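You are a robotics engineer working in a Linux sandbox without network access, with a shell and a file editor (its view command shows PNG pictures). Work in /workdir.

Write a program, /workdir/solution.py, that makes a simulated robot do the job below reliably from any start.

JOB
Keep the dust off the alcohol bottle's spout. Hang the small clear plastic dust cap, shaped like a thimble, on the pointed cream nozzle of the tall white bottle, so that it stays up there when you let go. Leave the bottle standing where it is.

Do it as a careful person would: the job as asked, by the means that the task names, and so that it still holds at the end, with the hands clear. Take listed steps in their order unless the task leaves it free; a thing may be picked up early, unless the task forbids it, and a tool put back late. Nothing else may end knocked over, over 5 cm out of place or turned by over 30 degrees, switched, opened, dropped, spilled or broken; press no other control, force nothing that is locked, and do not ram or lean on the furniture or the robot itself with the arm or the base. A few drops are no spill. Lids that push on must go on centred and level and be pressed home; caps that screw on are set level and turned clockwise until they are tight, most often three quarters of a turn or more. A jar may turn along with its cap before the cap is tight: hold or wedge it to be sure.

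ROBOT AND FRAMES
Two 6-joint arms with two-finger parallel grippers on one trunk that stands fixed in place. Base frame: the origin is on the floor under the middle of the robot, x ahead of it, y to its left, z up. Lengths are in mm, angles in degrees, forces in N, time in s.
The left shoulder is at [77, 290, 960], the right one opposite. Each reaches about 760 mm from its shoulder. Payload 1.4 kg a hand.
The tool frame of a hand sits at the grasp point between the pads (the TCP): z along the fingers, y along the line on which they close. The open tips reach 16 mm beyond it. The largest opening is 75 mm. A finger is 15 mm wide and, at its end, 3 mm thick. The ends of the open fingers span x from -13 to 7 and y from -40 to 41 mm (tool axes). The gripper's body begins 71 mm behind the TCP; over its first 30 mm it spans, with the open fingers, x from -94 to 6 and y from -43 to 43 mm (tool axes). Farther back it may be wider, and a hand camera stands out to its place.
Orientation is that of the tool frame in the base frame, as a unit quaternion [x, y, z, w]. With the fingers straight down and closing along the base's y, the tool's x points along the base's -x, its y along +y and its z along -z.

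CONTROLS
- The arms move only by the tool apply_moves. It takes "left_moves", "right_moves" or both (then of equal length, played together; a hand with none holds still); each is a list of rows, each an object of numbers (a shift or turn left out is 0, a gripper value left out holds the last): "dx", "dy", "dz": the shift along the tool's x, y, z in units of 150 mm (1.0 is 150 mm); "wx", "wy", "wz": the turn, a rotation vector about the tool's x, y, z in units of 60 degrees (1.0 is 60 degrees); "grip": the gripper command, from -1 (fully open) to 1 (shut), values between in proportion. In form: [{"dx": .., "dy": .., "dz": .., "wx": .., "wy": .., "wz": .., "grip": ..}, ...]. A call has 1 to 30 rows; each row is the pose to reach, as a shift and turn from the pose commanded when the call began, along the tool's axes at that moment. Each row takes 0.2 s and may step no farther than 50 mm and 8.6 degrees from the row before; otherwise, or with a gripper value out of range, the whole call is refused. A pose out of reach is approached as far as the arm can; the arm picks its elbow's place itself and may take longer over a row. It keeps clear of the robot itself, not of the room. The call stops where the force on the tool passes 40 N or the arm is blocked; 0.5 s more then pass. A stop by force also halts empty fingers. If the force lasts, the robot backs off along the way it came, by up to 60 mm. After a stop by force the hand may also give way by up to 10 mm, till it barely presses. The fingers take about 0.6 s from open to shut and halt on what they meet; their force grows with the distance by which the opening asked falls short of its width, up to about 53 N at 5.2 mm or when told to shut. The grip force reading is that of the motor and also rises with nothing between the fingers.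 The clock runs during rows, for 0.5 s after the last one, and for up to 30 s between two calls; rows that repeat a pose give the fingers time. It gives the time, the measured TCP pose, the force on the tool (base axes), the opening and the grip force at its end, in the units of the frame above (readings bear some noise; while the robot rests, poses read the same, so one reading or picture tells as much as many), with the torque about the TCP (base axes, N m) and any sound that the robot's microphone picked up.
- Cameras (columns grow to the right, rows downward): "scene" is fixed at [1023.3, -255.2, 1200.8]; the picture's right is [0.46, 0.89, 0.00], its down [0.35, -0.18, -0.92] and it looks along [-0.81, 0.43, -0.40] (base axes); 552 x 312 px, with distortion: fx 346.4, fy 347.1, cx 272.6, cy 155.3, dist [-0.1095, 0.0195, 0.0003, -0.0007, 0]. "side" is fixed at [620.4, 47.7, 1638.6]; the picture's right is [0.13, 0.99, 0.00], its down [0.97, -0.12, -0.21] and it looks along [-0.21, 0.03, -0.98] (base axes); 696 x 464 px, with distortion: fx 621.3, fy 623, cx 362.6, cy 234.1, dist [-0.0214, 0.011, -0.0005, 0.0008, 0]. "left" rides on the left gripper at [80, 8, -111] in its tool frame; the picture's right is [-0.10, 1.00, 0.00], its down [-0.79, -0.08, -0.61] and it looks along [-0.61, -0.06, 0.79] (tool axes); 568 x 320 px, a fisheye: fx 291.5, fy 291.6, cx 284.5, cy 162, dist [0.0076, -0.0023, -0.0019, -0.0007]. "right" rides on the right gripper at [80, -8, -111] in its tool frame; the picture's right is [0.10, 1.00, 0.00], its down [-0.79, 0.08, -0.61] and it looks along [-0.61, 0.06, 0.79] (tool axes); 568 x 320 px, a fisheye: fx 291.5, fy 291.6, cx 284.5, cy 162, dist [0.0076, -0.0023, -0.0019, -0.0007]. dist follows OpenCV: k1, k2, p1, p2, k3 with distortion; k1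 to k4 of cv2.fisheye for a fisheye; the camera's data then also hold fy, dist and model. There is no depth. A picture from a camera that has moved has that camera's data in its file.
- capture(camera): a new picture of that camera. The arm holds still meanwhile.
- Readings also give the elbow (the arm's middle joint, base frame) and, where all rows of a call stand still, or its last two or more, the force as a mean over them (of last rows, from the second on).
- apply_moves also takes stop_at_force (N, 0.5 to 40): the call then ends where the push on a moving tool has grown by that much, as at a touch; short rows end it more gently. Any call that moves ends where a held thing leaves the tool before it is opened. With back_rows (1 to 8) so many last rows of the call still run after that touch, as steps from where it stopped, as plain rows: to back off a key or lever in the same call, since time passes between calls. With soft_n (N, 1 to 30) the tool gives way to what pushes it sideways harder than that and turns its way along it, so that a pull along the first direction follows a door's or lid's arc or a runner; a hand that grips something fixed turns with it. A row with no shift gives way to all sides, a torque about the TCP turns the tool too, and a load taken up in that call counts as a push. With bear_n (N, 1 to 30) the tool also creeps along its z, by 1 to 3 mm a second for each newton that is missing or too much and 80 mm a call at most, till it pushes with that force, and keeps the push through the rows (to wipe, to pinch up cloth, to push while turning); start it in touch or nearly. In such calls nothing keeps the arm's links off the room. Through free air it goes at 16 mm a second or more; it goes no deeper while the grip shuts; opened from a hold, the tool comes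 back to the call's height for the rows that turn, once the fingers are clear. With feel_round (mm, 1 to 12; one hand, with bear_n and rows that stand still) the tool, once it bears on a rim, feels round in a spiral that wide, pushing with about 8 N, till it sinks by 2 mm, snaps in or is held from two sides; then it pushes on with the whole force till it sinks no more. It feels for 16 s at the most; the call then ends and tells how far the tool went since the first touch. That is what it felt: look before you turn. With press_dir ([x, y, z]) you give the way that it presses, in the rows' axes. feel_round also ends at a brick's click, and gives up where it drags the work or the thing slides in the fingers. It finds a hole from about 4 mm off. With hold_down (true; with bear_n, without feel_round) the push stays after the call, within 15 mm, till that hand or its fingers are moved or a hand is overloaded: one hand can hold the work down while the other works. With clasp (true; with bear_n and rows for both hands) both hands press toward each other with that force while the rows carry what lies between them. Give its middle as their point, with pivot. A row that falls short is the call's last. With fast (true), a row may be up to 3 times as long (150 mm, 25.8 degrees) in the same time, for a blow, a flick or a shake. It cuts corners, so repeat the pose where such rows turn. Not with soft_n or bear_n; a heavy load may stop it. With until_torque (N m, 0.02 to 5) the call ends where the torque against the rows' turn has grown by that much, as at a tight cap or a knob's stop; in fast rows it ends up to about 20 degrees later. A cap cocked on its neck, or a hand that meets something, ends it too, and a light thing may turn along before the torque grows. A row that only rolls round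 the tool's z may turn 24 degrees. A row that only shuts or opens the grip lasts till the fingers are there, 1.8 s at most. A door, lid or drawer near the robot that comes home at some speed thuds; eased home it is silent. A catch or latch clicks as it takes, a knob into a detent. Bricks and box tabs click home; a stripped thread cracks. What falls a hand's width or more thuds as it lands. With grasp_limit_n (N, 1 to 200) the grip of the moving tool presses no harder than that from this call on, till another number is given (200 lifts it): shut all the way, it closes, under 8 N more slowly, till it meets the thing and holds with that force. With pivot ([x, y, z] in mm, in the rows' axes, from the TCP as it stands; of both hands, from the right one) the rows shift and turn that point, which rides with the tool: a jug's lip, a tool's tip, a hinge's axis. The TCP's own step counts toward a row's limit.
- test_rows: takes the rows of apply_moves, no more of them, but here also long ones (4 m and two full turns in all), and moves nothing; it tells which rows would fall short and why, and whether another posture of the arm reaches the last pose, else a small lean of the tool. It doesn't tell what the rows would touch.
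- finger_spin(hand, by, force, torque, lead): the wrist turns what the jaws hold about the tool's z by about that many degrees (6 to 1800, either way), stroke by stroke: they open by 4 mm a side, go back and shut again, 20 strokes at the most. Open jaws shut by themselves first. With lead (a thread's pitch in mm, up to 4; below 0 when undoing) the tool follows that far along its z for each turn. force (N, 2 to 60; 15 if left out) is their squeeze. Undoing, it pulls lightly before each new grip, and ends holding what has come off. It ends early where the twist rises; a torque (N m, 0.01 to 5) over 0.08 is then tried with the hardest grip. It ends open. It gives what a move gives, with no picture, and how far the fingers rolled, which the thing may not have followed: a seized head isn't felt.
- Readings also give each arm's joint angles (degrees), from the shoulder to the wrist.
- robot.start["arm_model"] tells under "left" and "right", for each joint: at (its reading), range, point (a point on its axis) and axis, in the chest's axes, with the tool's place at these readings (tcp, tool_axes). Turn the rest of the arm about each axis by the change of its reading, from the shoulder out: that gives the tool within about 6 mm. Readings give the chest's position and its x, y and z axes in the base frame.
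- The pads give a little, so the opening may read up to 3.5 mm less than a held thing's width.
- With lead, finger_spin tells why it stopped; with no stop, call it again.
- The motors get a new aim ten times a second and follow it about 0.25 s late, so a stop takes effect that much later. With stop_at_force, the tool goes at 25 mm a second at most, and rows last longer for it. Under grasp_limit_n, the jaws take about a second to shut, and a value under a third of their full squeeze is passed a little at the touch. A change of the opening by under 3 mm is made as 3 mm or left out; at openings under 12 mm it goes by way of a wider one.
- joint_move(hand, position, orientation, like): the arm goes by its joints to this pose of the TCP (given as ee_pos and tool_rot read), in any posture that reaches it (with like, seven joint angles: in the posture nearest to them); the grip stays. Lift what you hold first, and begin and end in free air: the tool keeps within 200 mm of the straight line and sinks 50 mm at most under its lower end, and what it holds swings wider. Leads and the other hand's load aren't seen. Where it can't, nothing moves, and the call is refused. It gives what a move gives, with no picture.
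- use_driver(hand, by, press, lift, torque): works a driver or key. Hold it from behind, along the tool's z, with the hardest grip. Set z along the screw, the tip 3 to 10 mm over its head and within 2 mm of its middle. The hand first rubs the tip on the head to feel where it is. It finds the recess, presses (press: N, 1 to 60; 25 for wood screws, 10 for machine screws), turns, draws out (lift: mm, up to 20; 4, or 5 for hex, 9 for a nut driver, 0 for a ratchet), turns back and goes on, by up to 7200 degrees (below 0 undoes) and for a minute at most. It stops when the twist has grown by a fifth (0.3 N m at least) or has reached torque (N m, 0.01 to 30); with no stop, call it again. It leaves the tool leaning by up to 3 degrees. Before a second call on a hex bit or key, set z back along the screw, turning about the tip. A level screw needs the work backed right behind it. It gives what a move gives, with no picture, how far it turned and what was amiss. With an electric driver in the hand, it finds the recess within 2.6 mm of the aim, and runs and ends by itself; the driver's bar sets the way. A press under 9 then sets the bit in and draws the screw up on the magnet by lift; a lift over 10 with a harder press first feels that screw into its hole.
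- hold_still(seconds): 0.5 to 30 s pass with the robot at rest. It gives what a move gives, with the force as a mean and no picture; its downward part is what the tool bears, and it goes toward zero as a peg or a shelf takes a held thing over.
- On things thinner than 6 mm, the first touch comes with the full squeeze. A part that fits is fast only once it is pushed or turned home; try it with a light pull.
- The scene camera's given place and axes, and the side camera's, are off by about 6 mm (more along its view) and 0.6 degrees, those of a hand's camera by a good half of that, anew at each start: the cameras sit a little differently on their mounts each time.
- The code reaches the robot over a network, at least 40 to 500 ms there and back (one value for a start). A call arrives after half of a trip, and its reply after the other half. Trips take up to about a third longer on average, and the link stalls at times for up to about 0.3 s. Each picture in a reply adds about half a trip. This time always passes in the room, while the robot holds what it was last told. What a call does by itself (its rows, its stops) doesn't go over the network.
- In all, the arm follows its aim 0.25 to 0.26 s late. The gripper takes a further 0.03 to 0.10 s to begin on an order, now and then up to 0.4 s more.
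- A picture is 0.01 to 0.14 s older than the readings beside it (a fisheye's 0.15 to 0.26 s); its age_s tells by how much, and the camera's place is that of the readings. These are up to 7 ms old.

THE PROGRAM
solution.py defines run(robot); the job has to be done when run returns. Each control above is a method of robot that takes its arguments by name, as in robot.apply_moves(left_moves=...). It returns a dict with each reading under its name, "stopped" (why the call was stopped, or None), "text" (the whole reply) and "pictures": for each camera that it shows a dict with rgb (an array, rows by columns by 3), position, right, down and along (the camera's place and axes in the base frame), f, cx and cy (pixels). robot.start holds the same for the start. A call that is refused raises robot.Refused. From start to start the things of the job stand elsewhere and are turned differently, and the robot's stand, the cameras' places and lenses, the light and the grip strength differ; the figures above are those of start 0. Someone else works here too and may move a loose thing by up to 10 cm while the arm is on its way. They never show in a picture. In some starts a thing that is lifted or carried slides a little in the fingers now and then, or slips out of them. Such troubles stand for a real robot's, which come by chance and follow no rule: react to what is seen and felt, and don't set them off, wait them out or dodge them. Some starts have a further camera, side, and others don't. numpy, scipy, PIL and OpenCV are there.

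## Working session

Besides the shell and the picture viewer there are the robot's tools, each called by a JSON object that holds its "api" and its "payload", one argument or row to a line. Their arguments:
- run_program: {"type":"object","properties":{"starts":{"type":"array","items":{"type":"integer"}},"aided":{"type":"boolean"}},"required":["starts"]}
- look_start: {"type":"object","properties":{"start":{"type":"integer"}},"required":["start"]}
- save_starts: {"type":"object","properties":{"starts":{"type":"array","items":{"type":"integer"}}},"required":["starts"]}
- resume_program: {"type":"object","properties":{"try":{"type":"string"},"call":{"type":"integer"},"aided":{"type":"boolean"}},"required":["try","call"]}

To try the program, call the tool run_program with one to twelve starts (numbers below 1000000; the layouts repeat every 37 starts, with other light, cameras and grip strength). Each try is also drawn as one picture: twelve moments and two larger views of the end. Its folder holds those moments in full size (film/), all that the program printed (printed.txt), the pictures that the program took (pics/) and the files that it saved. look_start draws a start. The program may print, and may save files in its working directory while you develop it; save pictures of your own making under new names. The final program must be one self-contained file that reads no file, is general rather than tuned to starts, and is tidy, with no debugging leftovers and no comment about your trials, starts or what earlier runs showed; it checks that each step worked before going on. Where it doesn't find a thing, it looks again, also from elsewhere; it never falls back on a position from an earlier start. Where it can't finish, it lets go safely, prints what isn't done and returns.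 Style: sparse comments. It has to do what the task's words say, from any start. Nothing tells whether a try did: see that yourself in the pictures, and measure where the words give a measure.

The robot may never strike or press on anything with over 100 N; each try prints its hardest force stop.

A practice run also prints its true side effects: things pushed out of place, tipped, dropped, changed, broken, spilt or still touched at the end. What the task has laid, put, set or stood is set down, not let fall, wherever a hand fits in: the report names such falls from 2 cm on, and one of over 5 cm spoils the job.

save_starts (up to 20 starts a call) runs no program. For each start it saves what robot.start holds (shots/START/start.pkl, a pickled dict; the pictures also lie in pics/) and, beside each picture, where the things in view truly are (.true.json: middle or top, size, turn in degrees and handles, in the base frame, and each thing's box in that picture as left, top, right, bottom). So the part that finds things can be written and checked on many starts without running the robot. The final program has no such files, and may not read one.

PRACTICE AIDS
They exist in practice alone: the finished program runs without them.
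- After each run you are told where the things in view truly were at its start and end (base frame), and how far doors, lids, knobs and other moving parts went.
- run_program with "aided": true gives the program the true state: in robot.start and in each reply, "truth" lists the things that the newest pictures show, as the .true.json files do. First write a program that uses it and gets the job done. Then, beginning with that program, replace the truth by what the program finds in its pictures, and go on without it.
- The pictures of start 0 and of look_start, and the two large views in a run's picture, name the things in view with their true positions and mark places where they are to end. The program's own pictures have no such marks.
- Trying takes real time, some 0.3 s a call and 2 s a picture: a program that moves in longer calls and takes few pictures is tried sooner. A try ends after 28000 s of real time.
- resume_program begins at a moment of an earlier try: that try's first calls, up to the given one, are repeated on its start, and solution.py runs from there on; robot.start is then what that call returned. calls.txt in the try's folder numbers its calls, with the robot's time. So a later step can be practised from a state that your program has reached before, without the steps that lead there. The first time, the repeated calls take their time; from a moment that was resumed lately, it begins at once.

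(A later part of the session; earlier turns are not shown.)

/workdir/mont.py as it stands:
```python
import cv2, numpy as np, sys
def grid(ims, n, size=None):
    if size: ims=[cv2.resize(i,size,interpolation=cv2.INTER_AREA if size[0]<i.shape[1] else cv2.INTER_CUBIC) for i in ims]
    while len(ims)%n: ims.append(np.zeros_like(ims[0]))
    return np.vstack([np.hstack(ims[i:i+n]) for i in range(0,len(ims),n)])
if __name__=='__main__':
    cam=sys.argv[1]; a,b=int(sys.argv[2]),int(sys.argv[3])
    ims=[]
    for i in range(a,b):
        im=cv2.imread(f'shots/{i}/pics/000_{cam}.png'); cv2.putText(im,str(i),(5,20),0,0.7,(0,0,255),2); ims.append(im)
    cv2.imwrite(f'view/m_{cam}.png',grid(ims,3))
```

View /workdir/view/m_scene.png

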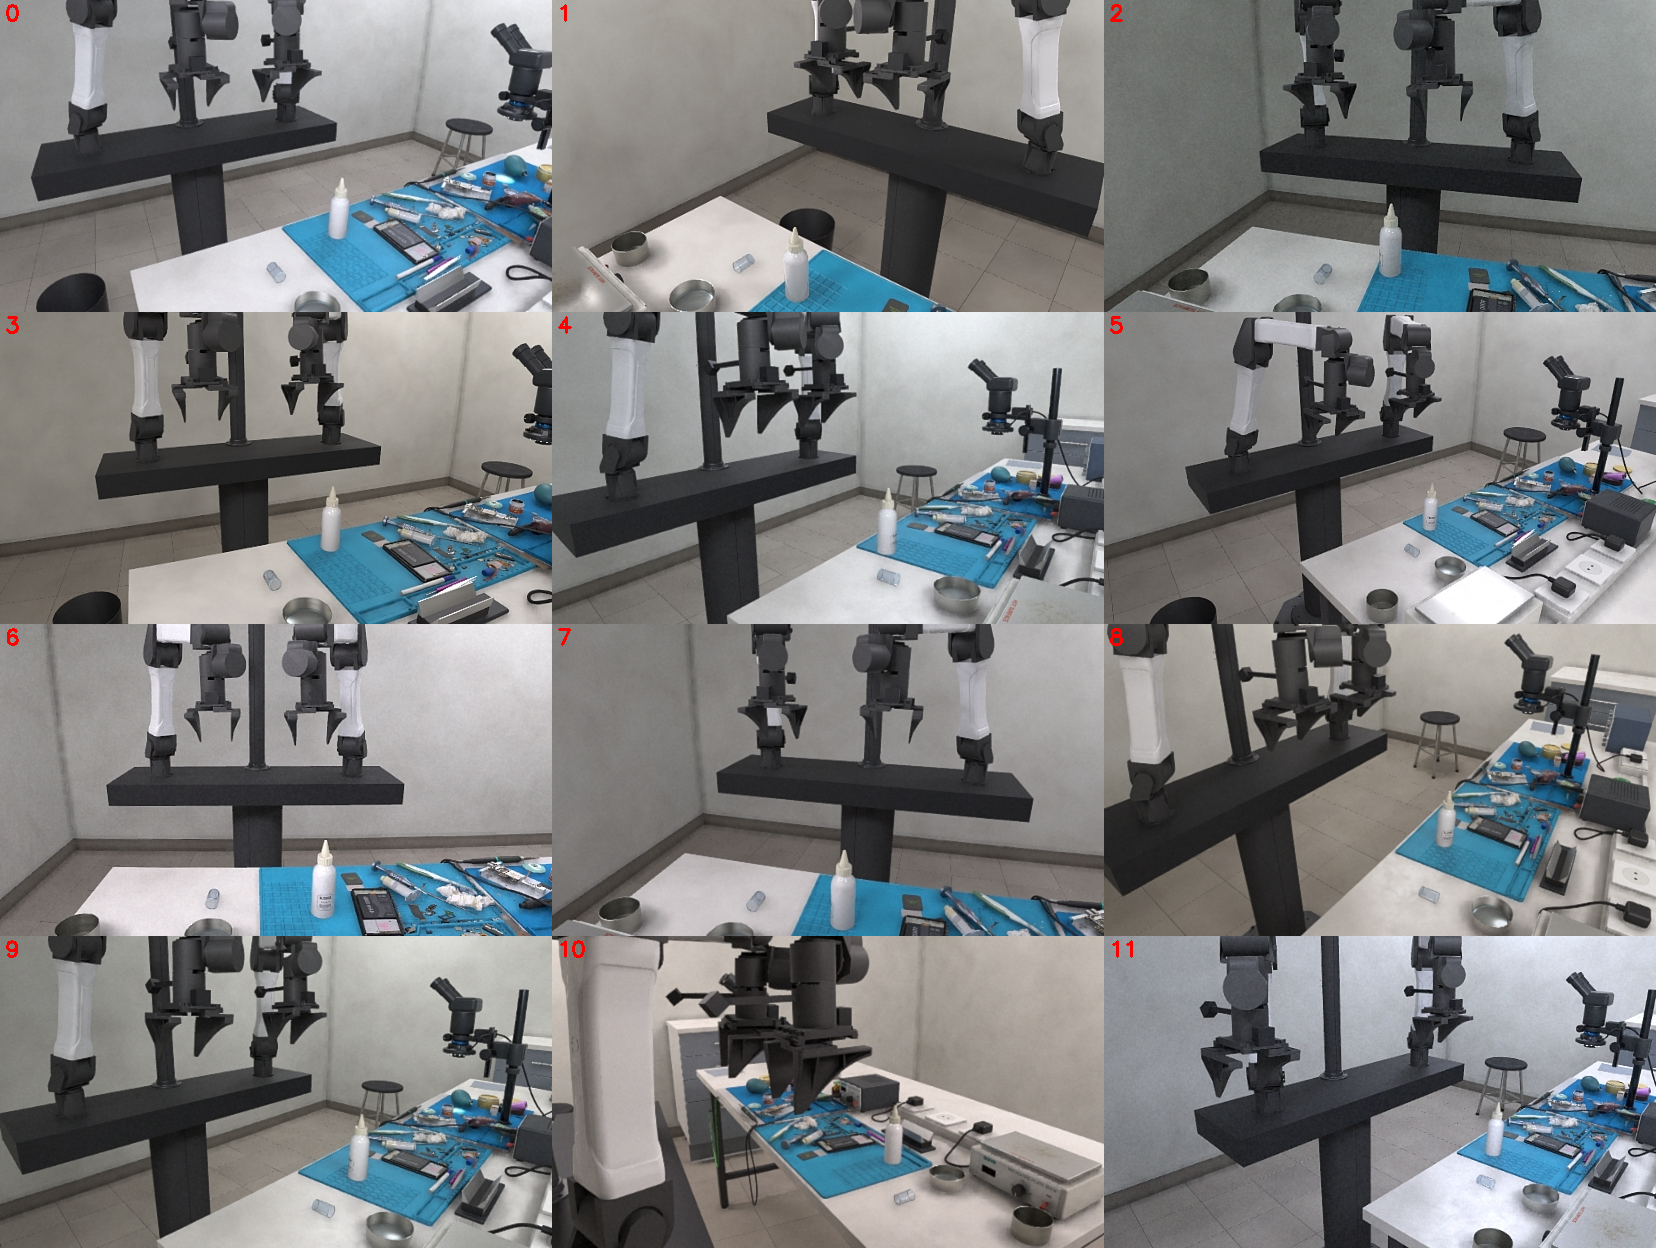

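View /workdir/view/m_side.png

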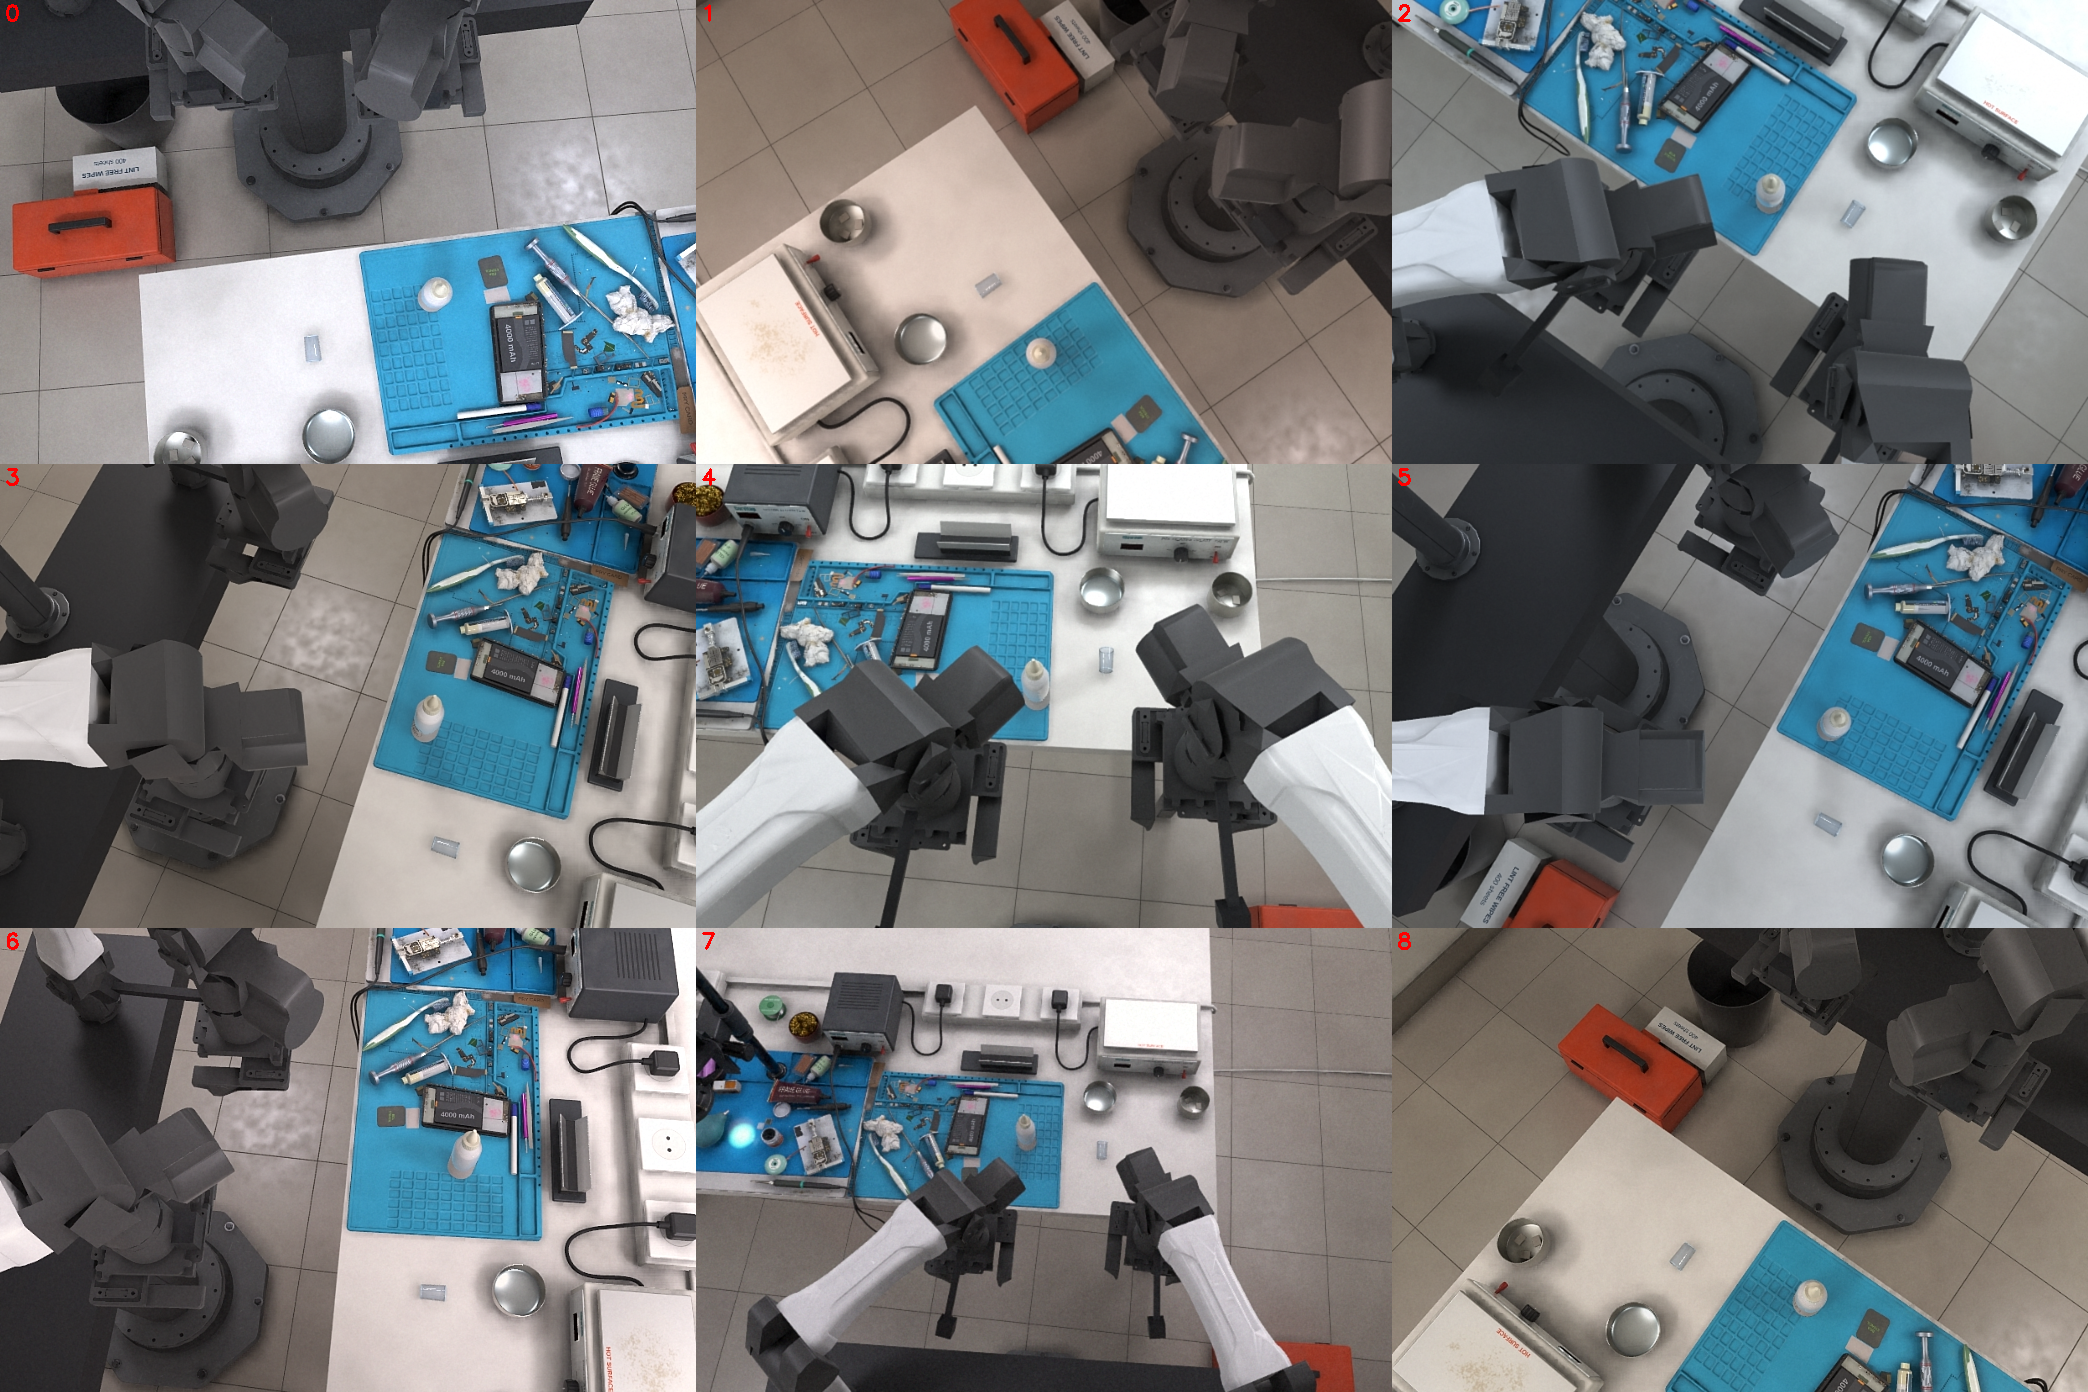

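View /workdir/view/m_right.png

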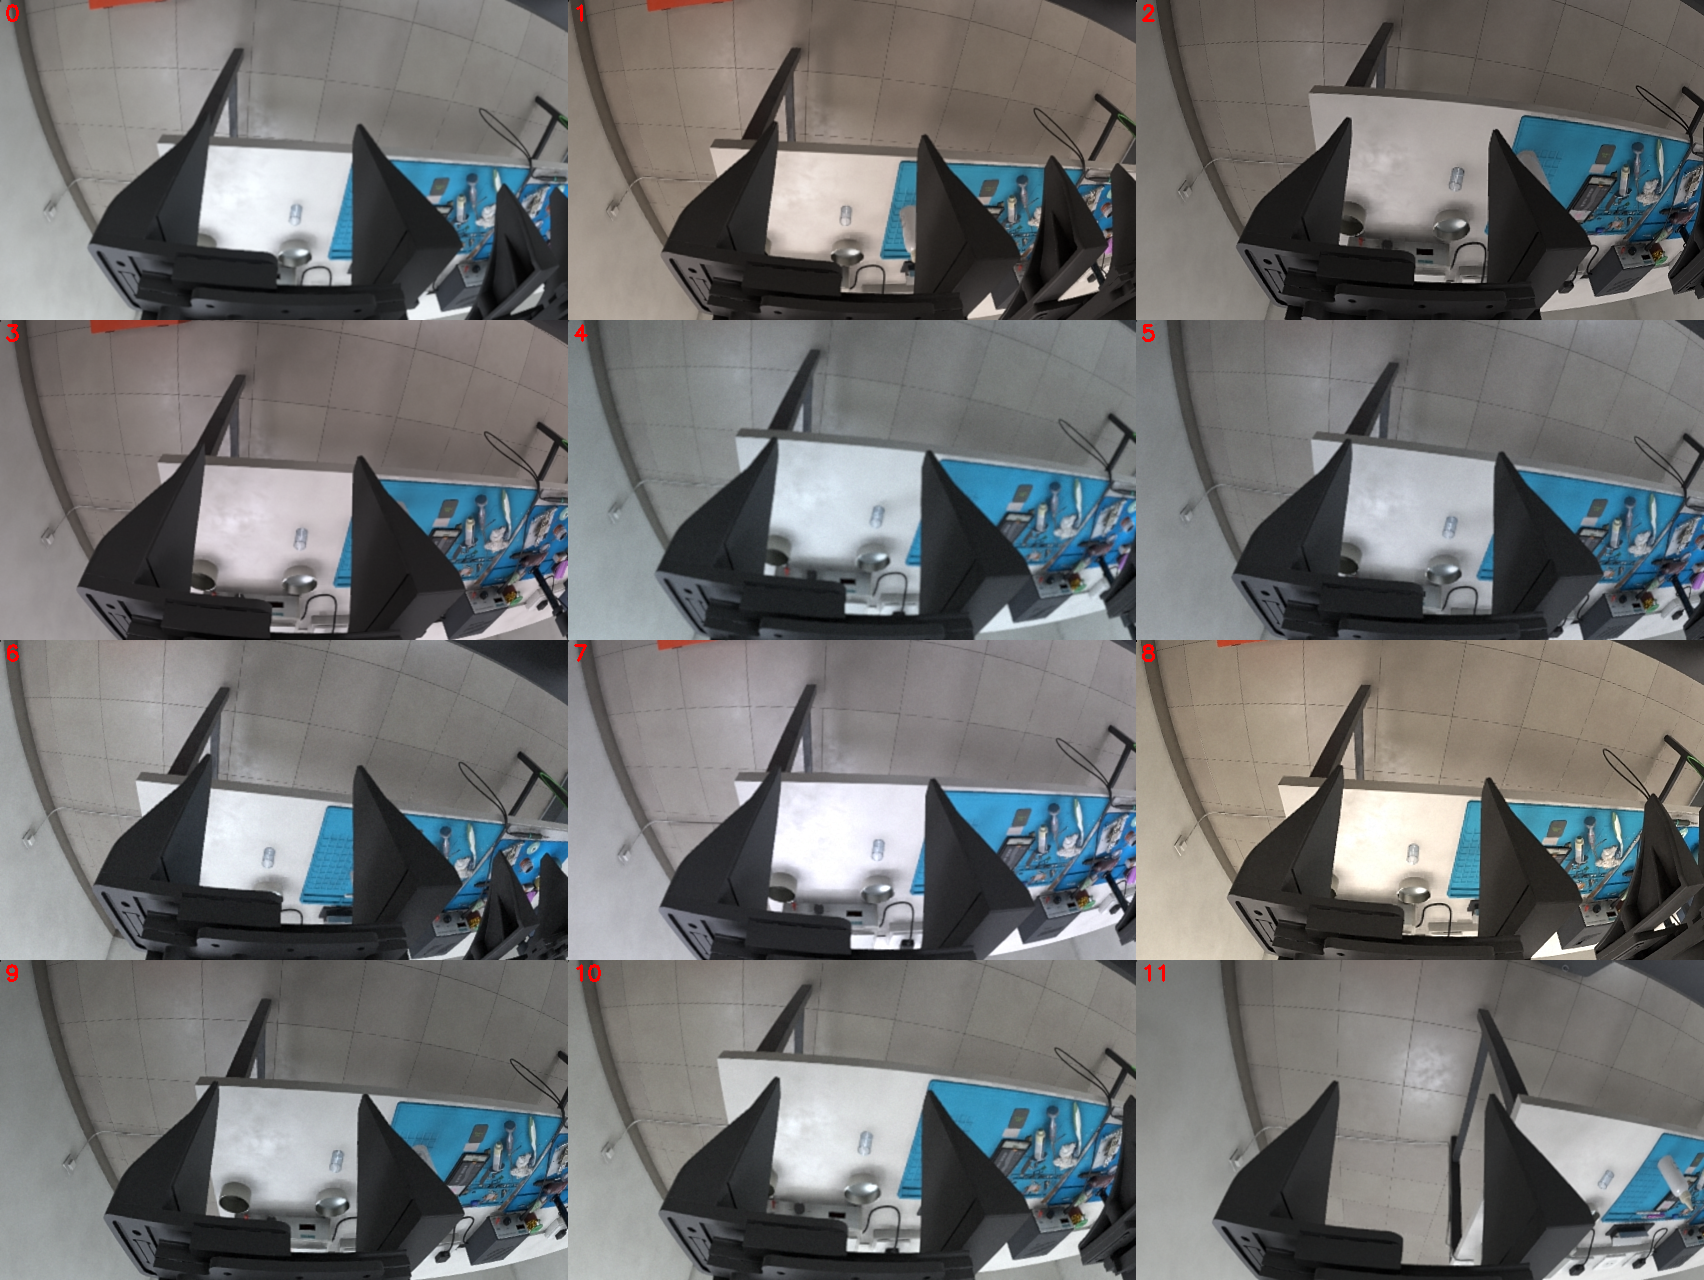

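```bash
cd /workdir; cat > crops.py <<'E'
import cv2, numpy as np, json, sys
from mont import grid
name=sys.argv[1]; cam=sys.argv[2]; R=int(sys.argv[3])
ims=[]
for i in range(0,24):
    im=cv2.imread(f'shots/{i}/pics/000_{cam}.png')
    T={t['name']:t for t in json.load(open(f'shots/{i}/pics/000_{cam}.true.json'))['things']}
    if name not in T: continue
    b=T[name]['box']; c=((b[0]+b[2])/2,(b[1]+b[3])/2)
    p=cv2.getRectSubPix(im,(2*R,2*R),c)
    p=cv2.resize(p,(280,280),interpolation=cv2.INTER_CUBIC); cv2.putText(p,str(i),(5,20),0,0.7,(0,0,255),2)
    ims.append(p)
cv2.imwrite(sys.argv[4],grid(ims,6))
E
python3 crops.py "clear dust cap" side 22 view/a.png;python3 crops.py "clear dust cap" scene 20 view/b.png; python3 crops.py "alcohol bottle cap" scene 30 view/c.png
```

```text
(no output)
```

View /workdir/view/a.png

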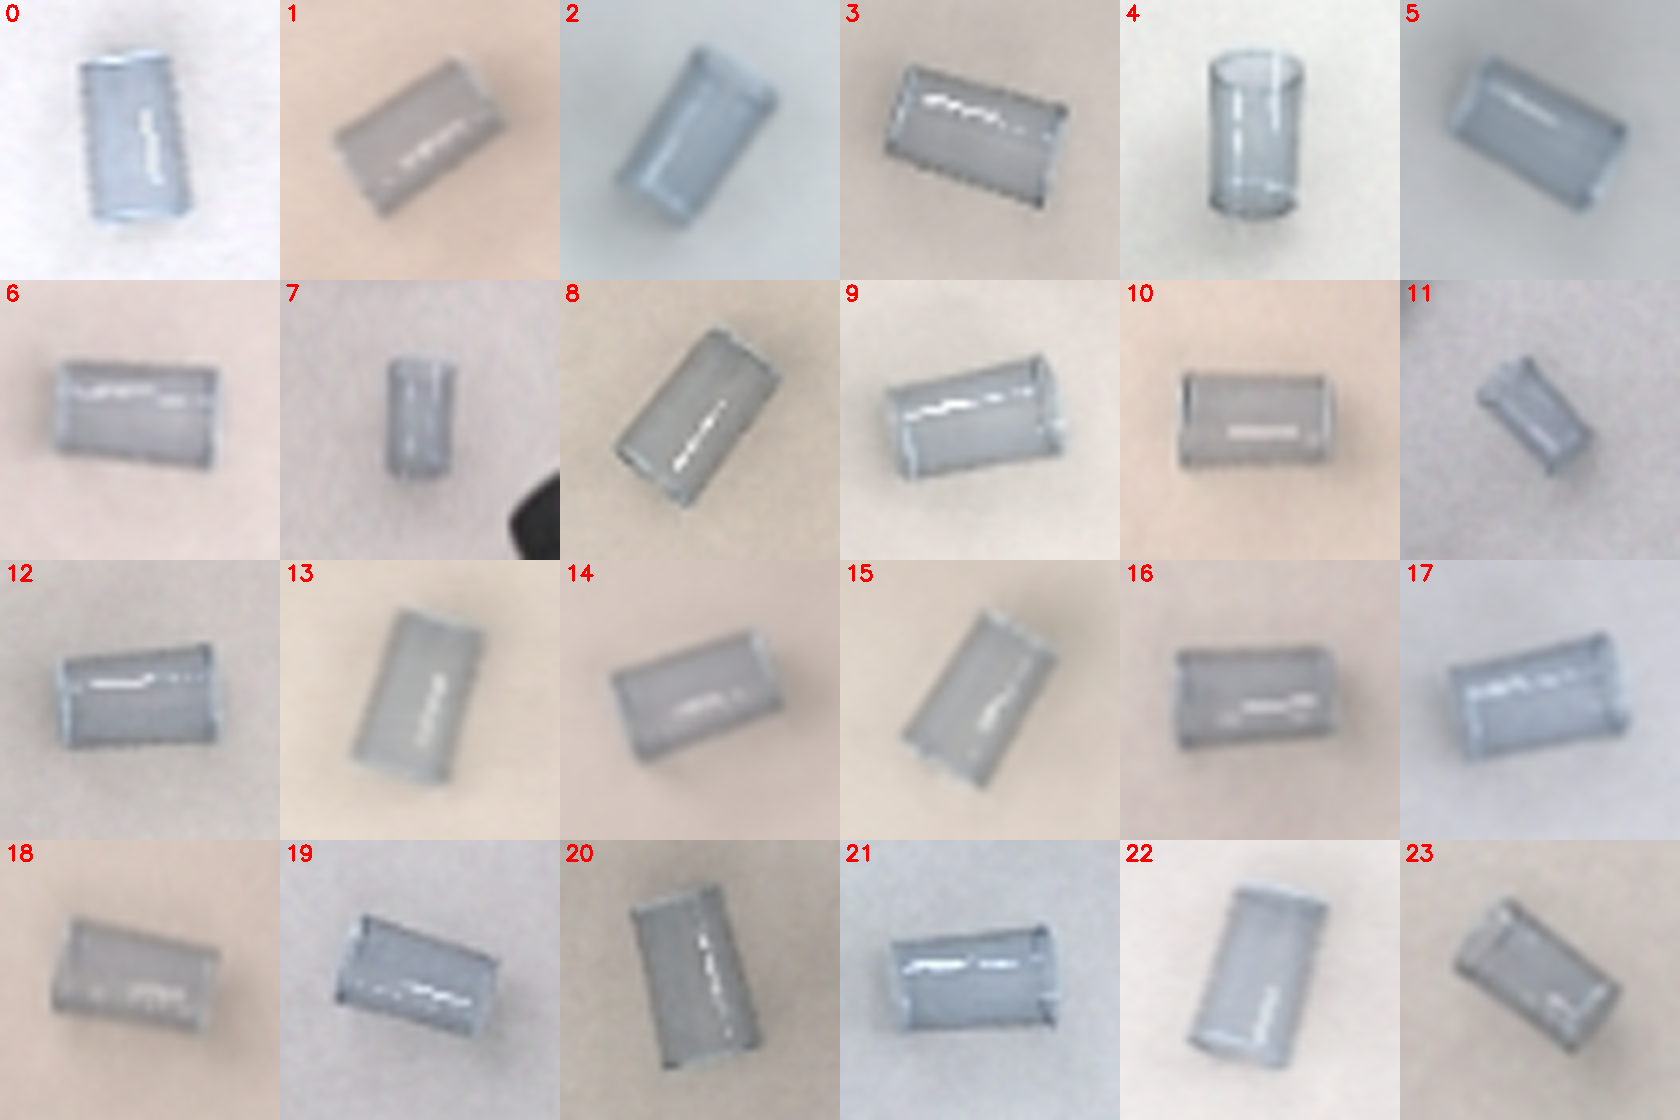

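View /workdir/view/b.png

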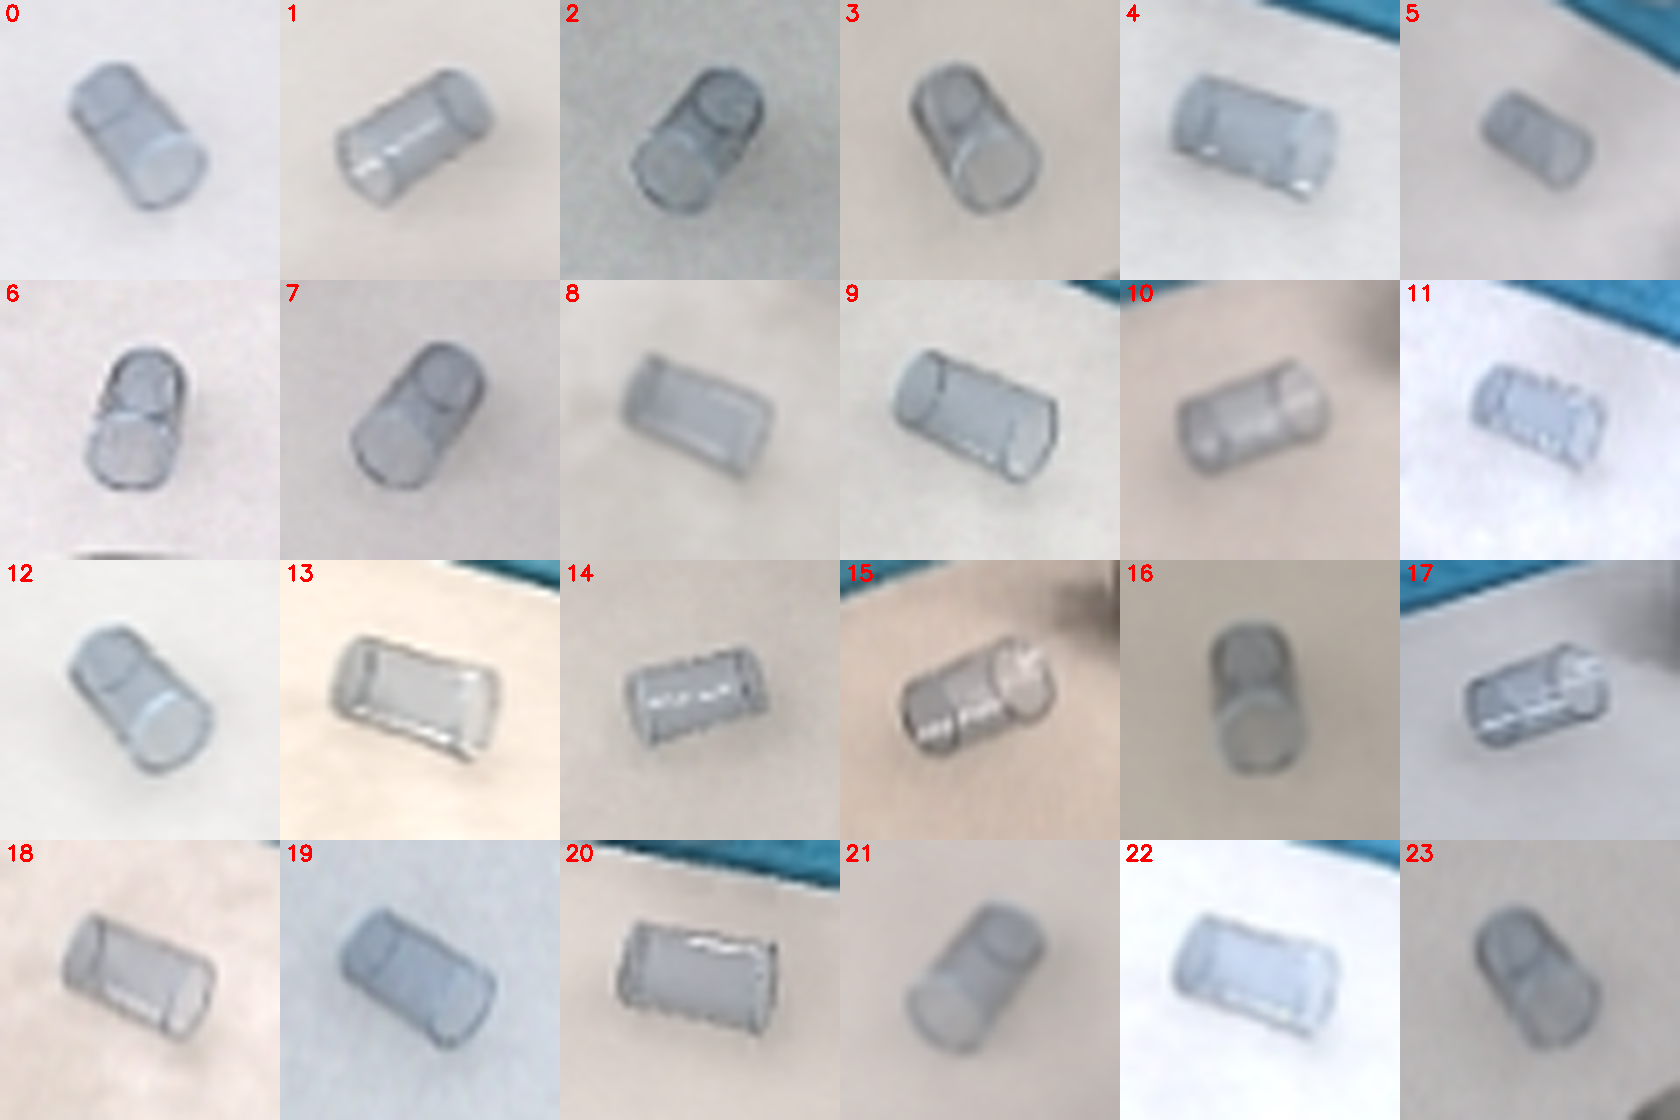

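View /workdir/view/c.png

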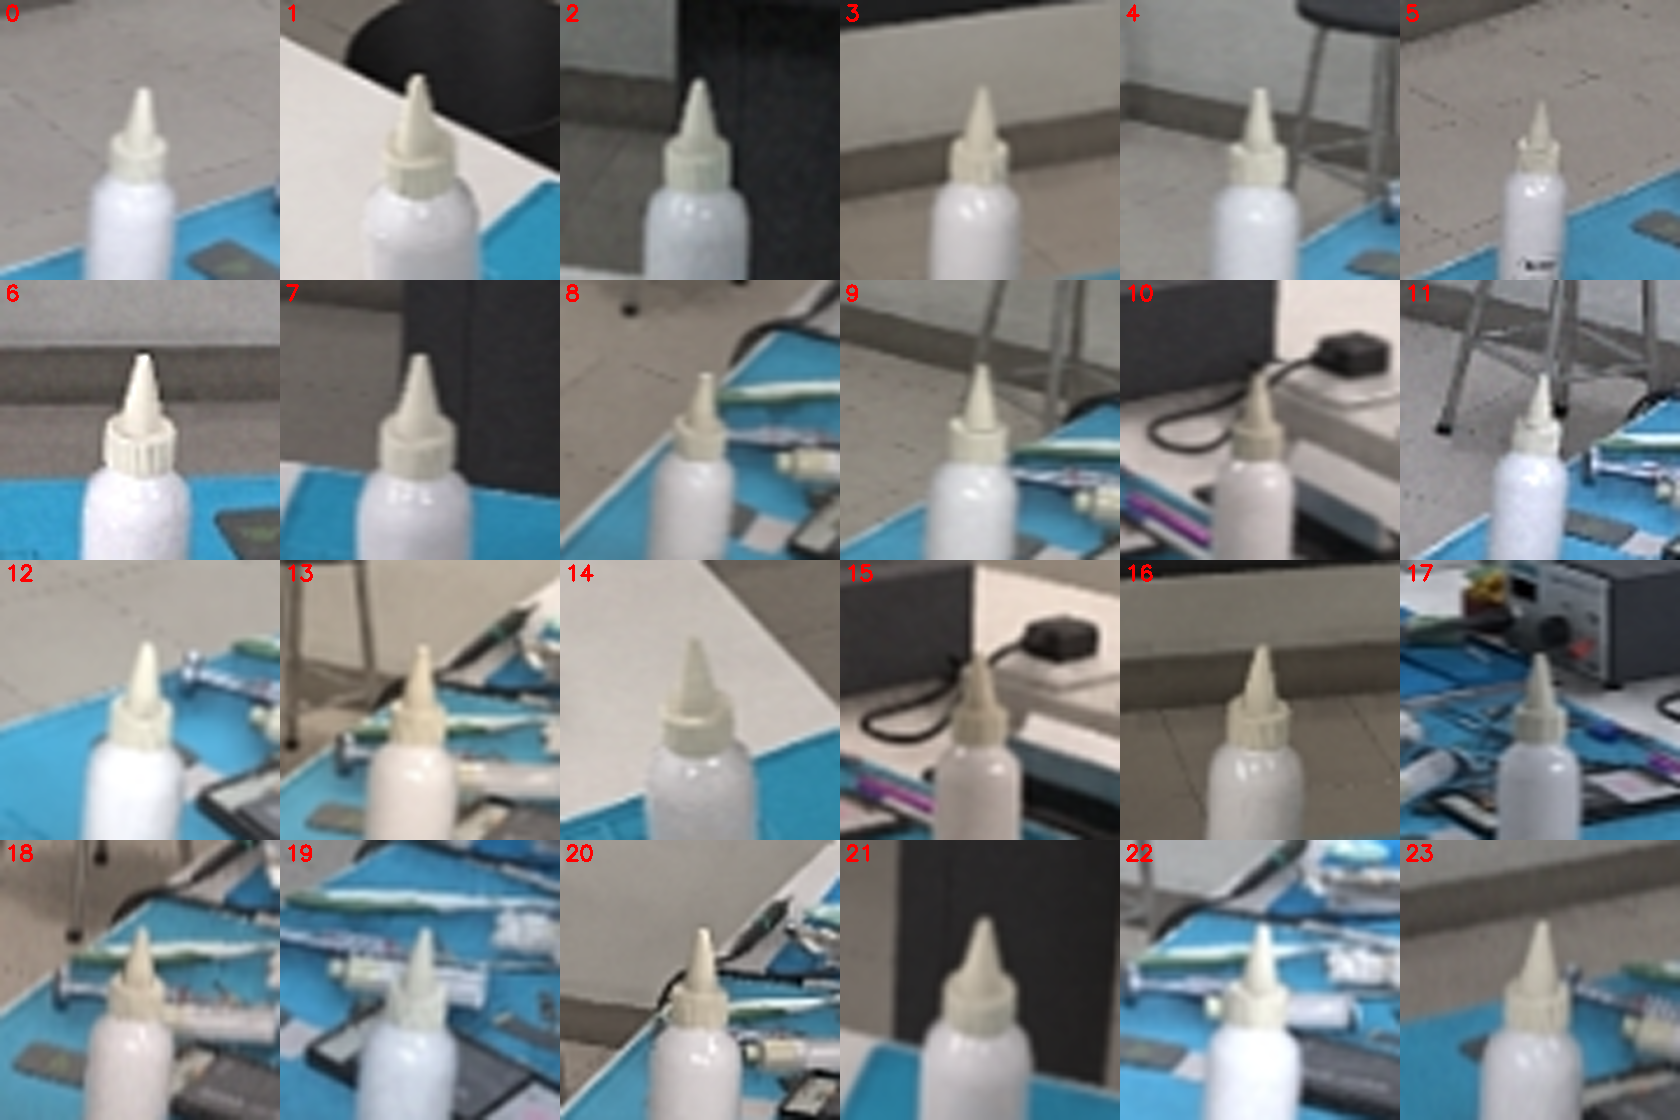

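```bash
cd /workdir; cat > kin.py <<'E'
import numpy as np, pickle
from scipy.spatial.transform import Rotation as Rot
from scipy.optimize import least_squares
J=[0,1,3,4,5,6]
def rod(k,t):
    K=np.array([[0,-k[2],k[1]],[k[2],0,-k[0]],[-k[1],k[0],0]])
    return np.eye(3)+np.sin(t)*K+(1-np.cos(t))*K@K
class Arm:
    def __init__(s,start,hand):
        m=start['arm_model'][hand]
        s.at=np.array(m['at'])[J]; s.rng=np.array(m['range'])[J]
        C=np.array(start['chest axes']).T; o=np.array(start['chest position'])
        s.pt=np.array(m['point'])[J]@C.T+o; s.ax=np.array(m['axis'])[J]@C.T
        s.ax/=np.linalg.norm(s.ax,axis=1)[:,None]
        s.p0=C@np.array(m['tcp'])+o; s.R0=Rot.from_matrix(C@np.array(m['tool_axes']).T).as_matrix()
    def fk(s,q,full=False):
        R=np.eye(3); t=np.zeros(3); P=[];A=[]
        for k,p,d in zip(s.ax,s.pt,np.radians(q-s.at)):
            P.append(R@p+t); A.append(R@k)
            r=rod(k,d); t=t+R@(p-r@p); R=R@r
        p=R@s.p0+t; R=R@s.R0
        return (p,R,np.array(P),np.array(A)) if full else (p,R)
    def ik(s,p,R,q=None,it=60):
        q=s.at.copy() if q is None else q.copy()
        for _ in range(it):
            pp,RR,P,A=s.fk(q,True)
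            e=np.r_[p-pp,200*Rot.from_matrix(R@RR.T).as_rotvec()]
            if np.linalg.norm(e)<0.05: break
            Jm=np.vstack([np.cross(A,pp-P).T,200*A.T])
            dq=np.degrees(Jm.T@np.linalg.solve(Jm@Jm.T+25*np.eye(6),e))
            dq*=min(1,20/np.abs(dq).max())
            q=np.clip(q+dq,s.rng[:,0],s.rng[:,1])
        return q,np.linalg.norm(e)
    def margin(s,q): return np.minimum(q-s.rng[:,0],s.rng[:,1]-q)
if __name__=='__main__':
    st=pickle.load(open('shots/0/start.pkl','rb'))
    np.set_printoptions(precision=1,suppress=True,linewidth=200)
    for h in ('left','right'):
        a=Arm(st,h)
        print(h,a.fk(a.at)[0], a.pt, np.linalg.norm(np.diff(a.pt,axis=0),axis=1))
        for q3 in (60,90,120,150,160,170,175):
            q=a.at.copy(); q[2]=q3; P=a.fk(q,True)[2]; print(q3,np.linalg.norm(P[3]-P[1]))
    for i in (1,2,11):
        s2=pickle.load(open(f'shots/{i}/start.pkl','rb'))
        for h in ('left','right'):
            a=Arm(st,h); print(a.fk(np.array(s2[h+'_joint angles'])[J])[0], s2[h+'_ee_pos'], s2[h+'_joint angles'])
E
python3 kin.py
```

```text
left [ 302.9  140.5 1011.1] [[  59.9  299.9  919.2]
 [  77.3  290.1  960.1]
 [ 128.4  261.5 1217.5]
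 [ 346.4  139.4 1251.5]
 [ 380.9  120.1 1177.5]
 [ 346.5  139.6 1142.2]] [ 45.5 264.  252.2  83.9  53. ]
60 474.7732073488483
90 406.19615833792017
120 309.97748051002804
150 192.73282708300718
160 150.36780852854062
170 106.94859137798407
175 84.9897882927858
right [ 264.2  -63.1 1011.2] [[  59.7 -300.1  919.2]
 [  74.2 -286.3  960.1]
 [ 127.5 -235.9 1213.7]
 [ 308.5  -64.4 1251.4]
 [ 337.3  -37.1 1177.5]
 [ 308.6  -63.9 1142.1]] [ 45.5 264.  252.2  83.9  52.9]
60 474.80851685916184
90 406.2244055314042
120 309.99644525315426
150 192.7404930068167
160 150.3711048576542
170 106.94684106238502
175 84.98496819630266
[ 260.9   80.8 1011.4] [260.7, 80.8, 1011.6] [41.8, 12.5, 0.0, 83.5, 83.6, 90.0, 41.7]
[ 256.5  -93.4 1011.3] [257.2, -93.0, 1011.1] [40.8, 10.3, 0.0, 86.2, 83.5, 90.2, 40.6]
[ 257.1   93.1 1011. ] [257.1, 93.3, 1011.1] [40.6, 10.0, 0.0, 86.6, 83.0, 90.0, 40.5]
[ 296.9 -149.9 1010.9] [297.1, -149.7, 1010.7] [28.0, 10.5, 0.0, 86.1, 83.3, 89.7, 27.8]
[ 258.3   87.5 1011.2] [258.5, 87.3, 1011.1] [41.0, 11.3, 0.0, 85.1, 83.5, 89.6, 41.1]
[ 261.7 -461.  1007.9] [261.6, -460.6, 1007.9] [-32.8, 4.7, 0.0, 93.4, 81.6, 90.7, -32.6]
```

```bash
cd /workdir; cat > reach.py <<'E'
import numpy as np, pickle, json, glob
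from kin import *
np.set_printoptions(precision=0,suppress=True,linewidth=200)
st=pickle.load(open('shots/0/start.pkl','rb'))
arms={h:Arm(st,h) for h in ('left','right')}
def Ry(a): return Rot.from_euler('y',a,degrees=True).as_matrix()
def Rz(a): return Rot.from_euler('z',a,degrees=True).as_matrix()
D=np.diag([-1.,1,-1])
def solve(arm,p,R):
    best=None
    az=np.degrees(np.arctan2(p[1]-arm.pt[0,1],p[0]-60))*arm.ax[0,2]
    for q0 in ([az,50,50,0,90,0],[az,50,50,50,60,90],[az,50,50,50,120,-90],[az,50,50,50,120,90],[az,50,50,50,60,-90]):
        q,e=arm.ik(p,R,np.array(q0,float))
        if best is None or e<best[1]: best=(q,e)
        if e<0.5: break
    return best
if __name__=='__main__':
  for cap in [(537,-20),(537,-120),(587,-20),(587,-70),(587,-120),(637,-20),(637,-70)]:
    for h in arms:
        out=[]
        for a in (10,20,25,30,35,40,45,50,55):
            q,e=solve(arms[h],np.array([*cap,761.]),Ry(-a)@D)
            out.append(f'{a}:'+(f'm{arms[h].margin(q).min():.0f}' if e<0.5 else f'x{e:.0f}'))
        print(cap,h,' '.join(out), q)
  for b in [(476,135),(488,41),(570,0),(568,162),(623,30),(650,124),(673,52)]:
    for h in arms:
      for a in (35,45):
        out=[]
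        for yaw in range(-180,180,15):
            R=Rz(yaw)@Ry(90-a)@D
            q,e=solve(arms[h],np.array([*b,905.]),R)
            if e<0.5: out.append(f'{yaw}:m{arms[h].margin(q).min():.0f}')
        print(b,h,a,' '.join(out))
E
time python3 reach.py
```

```text
(537, -20) left 10:x33 20:x6 25:m36 30:m50 35:m55 40:m58 45:m60 50:m58 55:m55 [ 41.  56.  88. -11. 123.  27.]
(537, -20) right 10:x19 20:m39 25:m50 30:m58 35:m61 40:m63 45:m64 50:m61 55:m58 [ 37.  52.  97. -18. 120.  24.]
(537, -120) left 10:x90 20:x60 25:x51 30:x32 35:x23 40:x9 45:m26 50:m42 55:m45 [ 49.  73.  53.  11. 128.  33.]
(537, -120) right 10:m33 20:m54 25:m64 30:m68 35:m70 40:m72 45:m70 50:m65 55:m57 [ 26.  45. 114. -31. 111.  16.]
(587, -20) left 10:x75 20:x39 25:x28 30:x12 35:m29 40:m46 45:m50 50:m53 55:m54 [ 38.  64.  73.  -5. 120.  24.]
(587, -20) right 10:x59 20:x26 25:x10 30:m35 35:m50 40:m54 45:m56 50:m58 55:m59 [ 34.  59.  83. -12. 117.  21.]
(587, -70) left 10:x100 20:x63 25:x46 30:x36 35:x24 40:x10 45:m29 50:m43 55:m46 [ 42.  72.  55.   6. 123.  27.]
(587, -70) right 10:x37 20:x3 25:m41 30:m53 35:m57 40:m60 45:m62 50:m63 55:m63 [ 29.  55.  93. -19. 113.  18.]
(587, -120) left 10:x102 20:x89 25:x83 30:x61 35:x55 40:x38 45:x26 50:x16 55:x3 [ 45.  89.  19.  26. 126.  30.]
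(587, -120) right 10:x23 20:m40 25:m53 30:m58 35:m62 40:m64 45:m66 50:m67 55:m63 [ 23.  51. 101. -25. 109.  14.]
(637, -20) left 10:x112 20:x79 25:x63 30:x44 35:x33 40:x16 45:x2 50:m38 55:m44 [ 34.  74.  51.   5. 118.  21.]
(637, -20) right 10:x98 20:x57 25:x46 30:x29 35:x13 40:m24 45:m44 50:m48 55:m50 [ 31.  68.  64.  -3. 115.  19.]
(637, -70) left 10:x132 20:x105 25:x80 30:x75 35:x51 40:x44 45:x29 50:x18 55:x4 [ 38.  87.  24.  20. 120.  24.]
(637, -70) right 10:x66 20:x45 25:x28 30:x10 35:m33 40:m48 45:m52 50:m54 55:m55 [ 26.  63.  76. -11. 111.  16.]
(476, 135) left 35 -135:m24 -120:m13 75:m9 90:m27 105:m1
(476, 135) left 45 -150:m0 -135:m22 -120:m17 75:m14 90:m25 105:m3
(476, 135) right 35 -75:m1 165:m5
(476, 135) right 45 -75:m4
(488, 41) left 35 -150:m10 -135:m17 75:m23 90:m6
(488, 41) left 45 -150:m11 -135:m17 75:m22 90:m8
(488, 41) right 35 -75:m17 150:m20
(488, 41) right 45 -75:m17 150:m20
(570, 0) left 35 -150:m4 90:m3
(570, 0) left 45 -150:m7 90:m5
(570, 0) right 35 -90:m3 150:m4
(570, 0) right 45 -90:m5 150:m7
(568, 162) left 35 -135:m7 -120:m13 90:m14 105:m6
(568, 162) left 45 -135:m9 -120:m12 90:m13 105:m8
(568, 162) right 35 
(568, 162) right 45 
(623, 30) left 35 
(623, 30) left 45 
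(623, 30) right 35 
(623, 30) right 45 
(650, 124) left 35 
(650, 124) left 45 
(650, 124) right 35 
(650, 124) right 45 
(673, 52) left 35 
(673, 52) left 45 
(673, 52) right 35 
(673, 52) right 45 
real	0m35.168s
user	0m35.291s
sys	0m0.043s
```

```bash
cd /workdir; python3 -c "
import cv2, numpy as np
from mont import grid
a=cv2.imread('shots/10/pics/000_scene.png')[0:200,100:340]; b=cv2.imread('shots/20/pics/000_scene.png')[0:200,120:360]
c=cv2.imread('shots/15/pics/000_scene.png')[0:200,120:360]; d=cv2.imread('shots/11/pics/000_scene.png')[0:200,40:280]
g=lambda i:(255*(i/255.)**0.6).astype(np.uint8)
cv2.imwrite('view/a.png',grid([g(a),g(b),g(c),g(d)],2,(840,700)))
cv2.imwrite('view/b.png',cv2.resize(g(cv2.imread('shots/9/pics/000_right.png')),None,fx=2.5,fy=2.5,interpolation=cv2.INTER_CUBIC))
"
```

```text
(no output)
```

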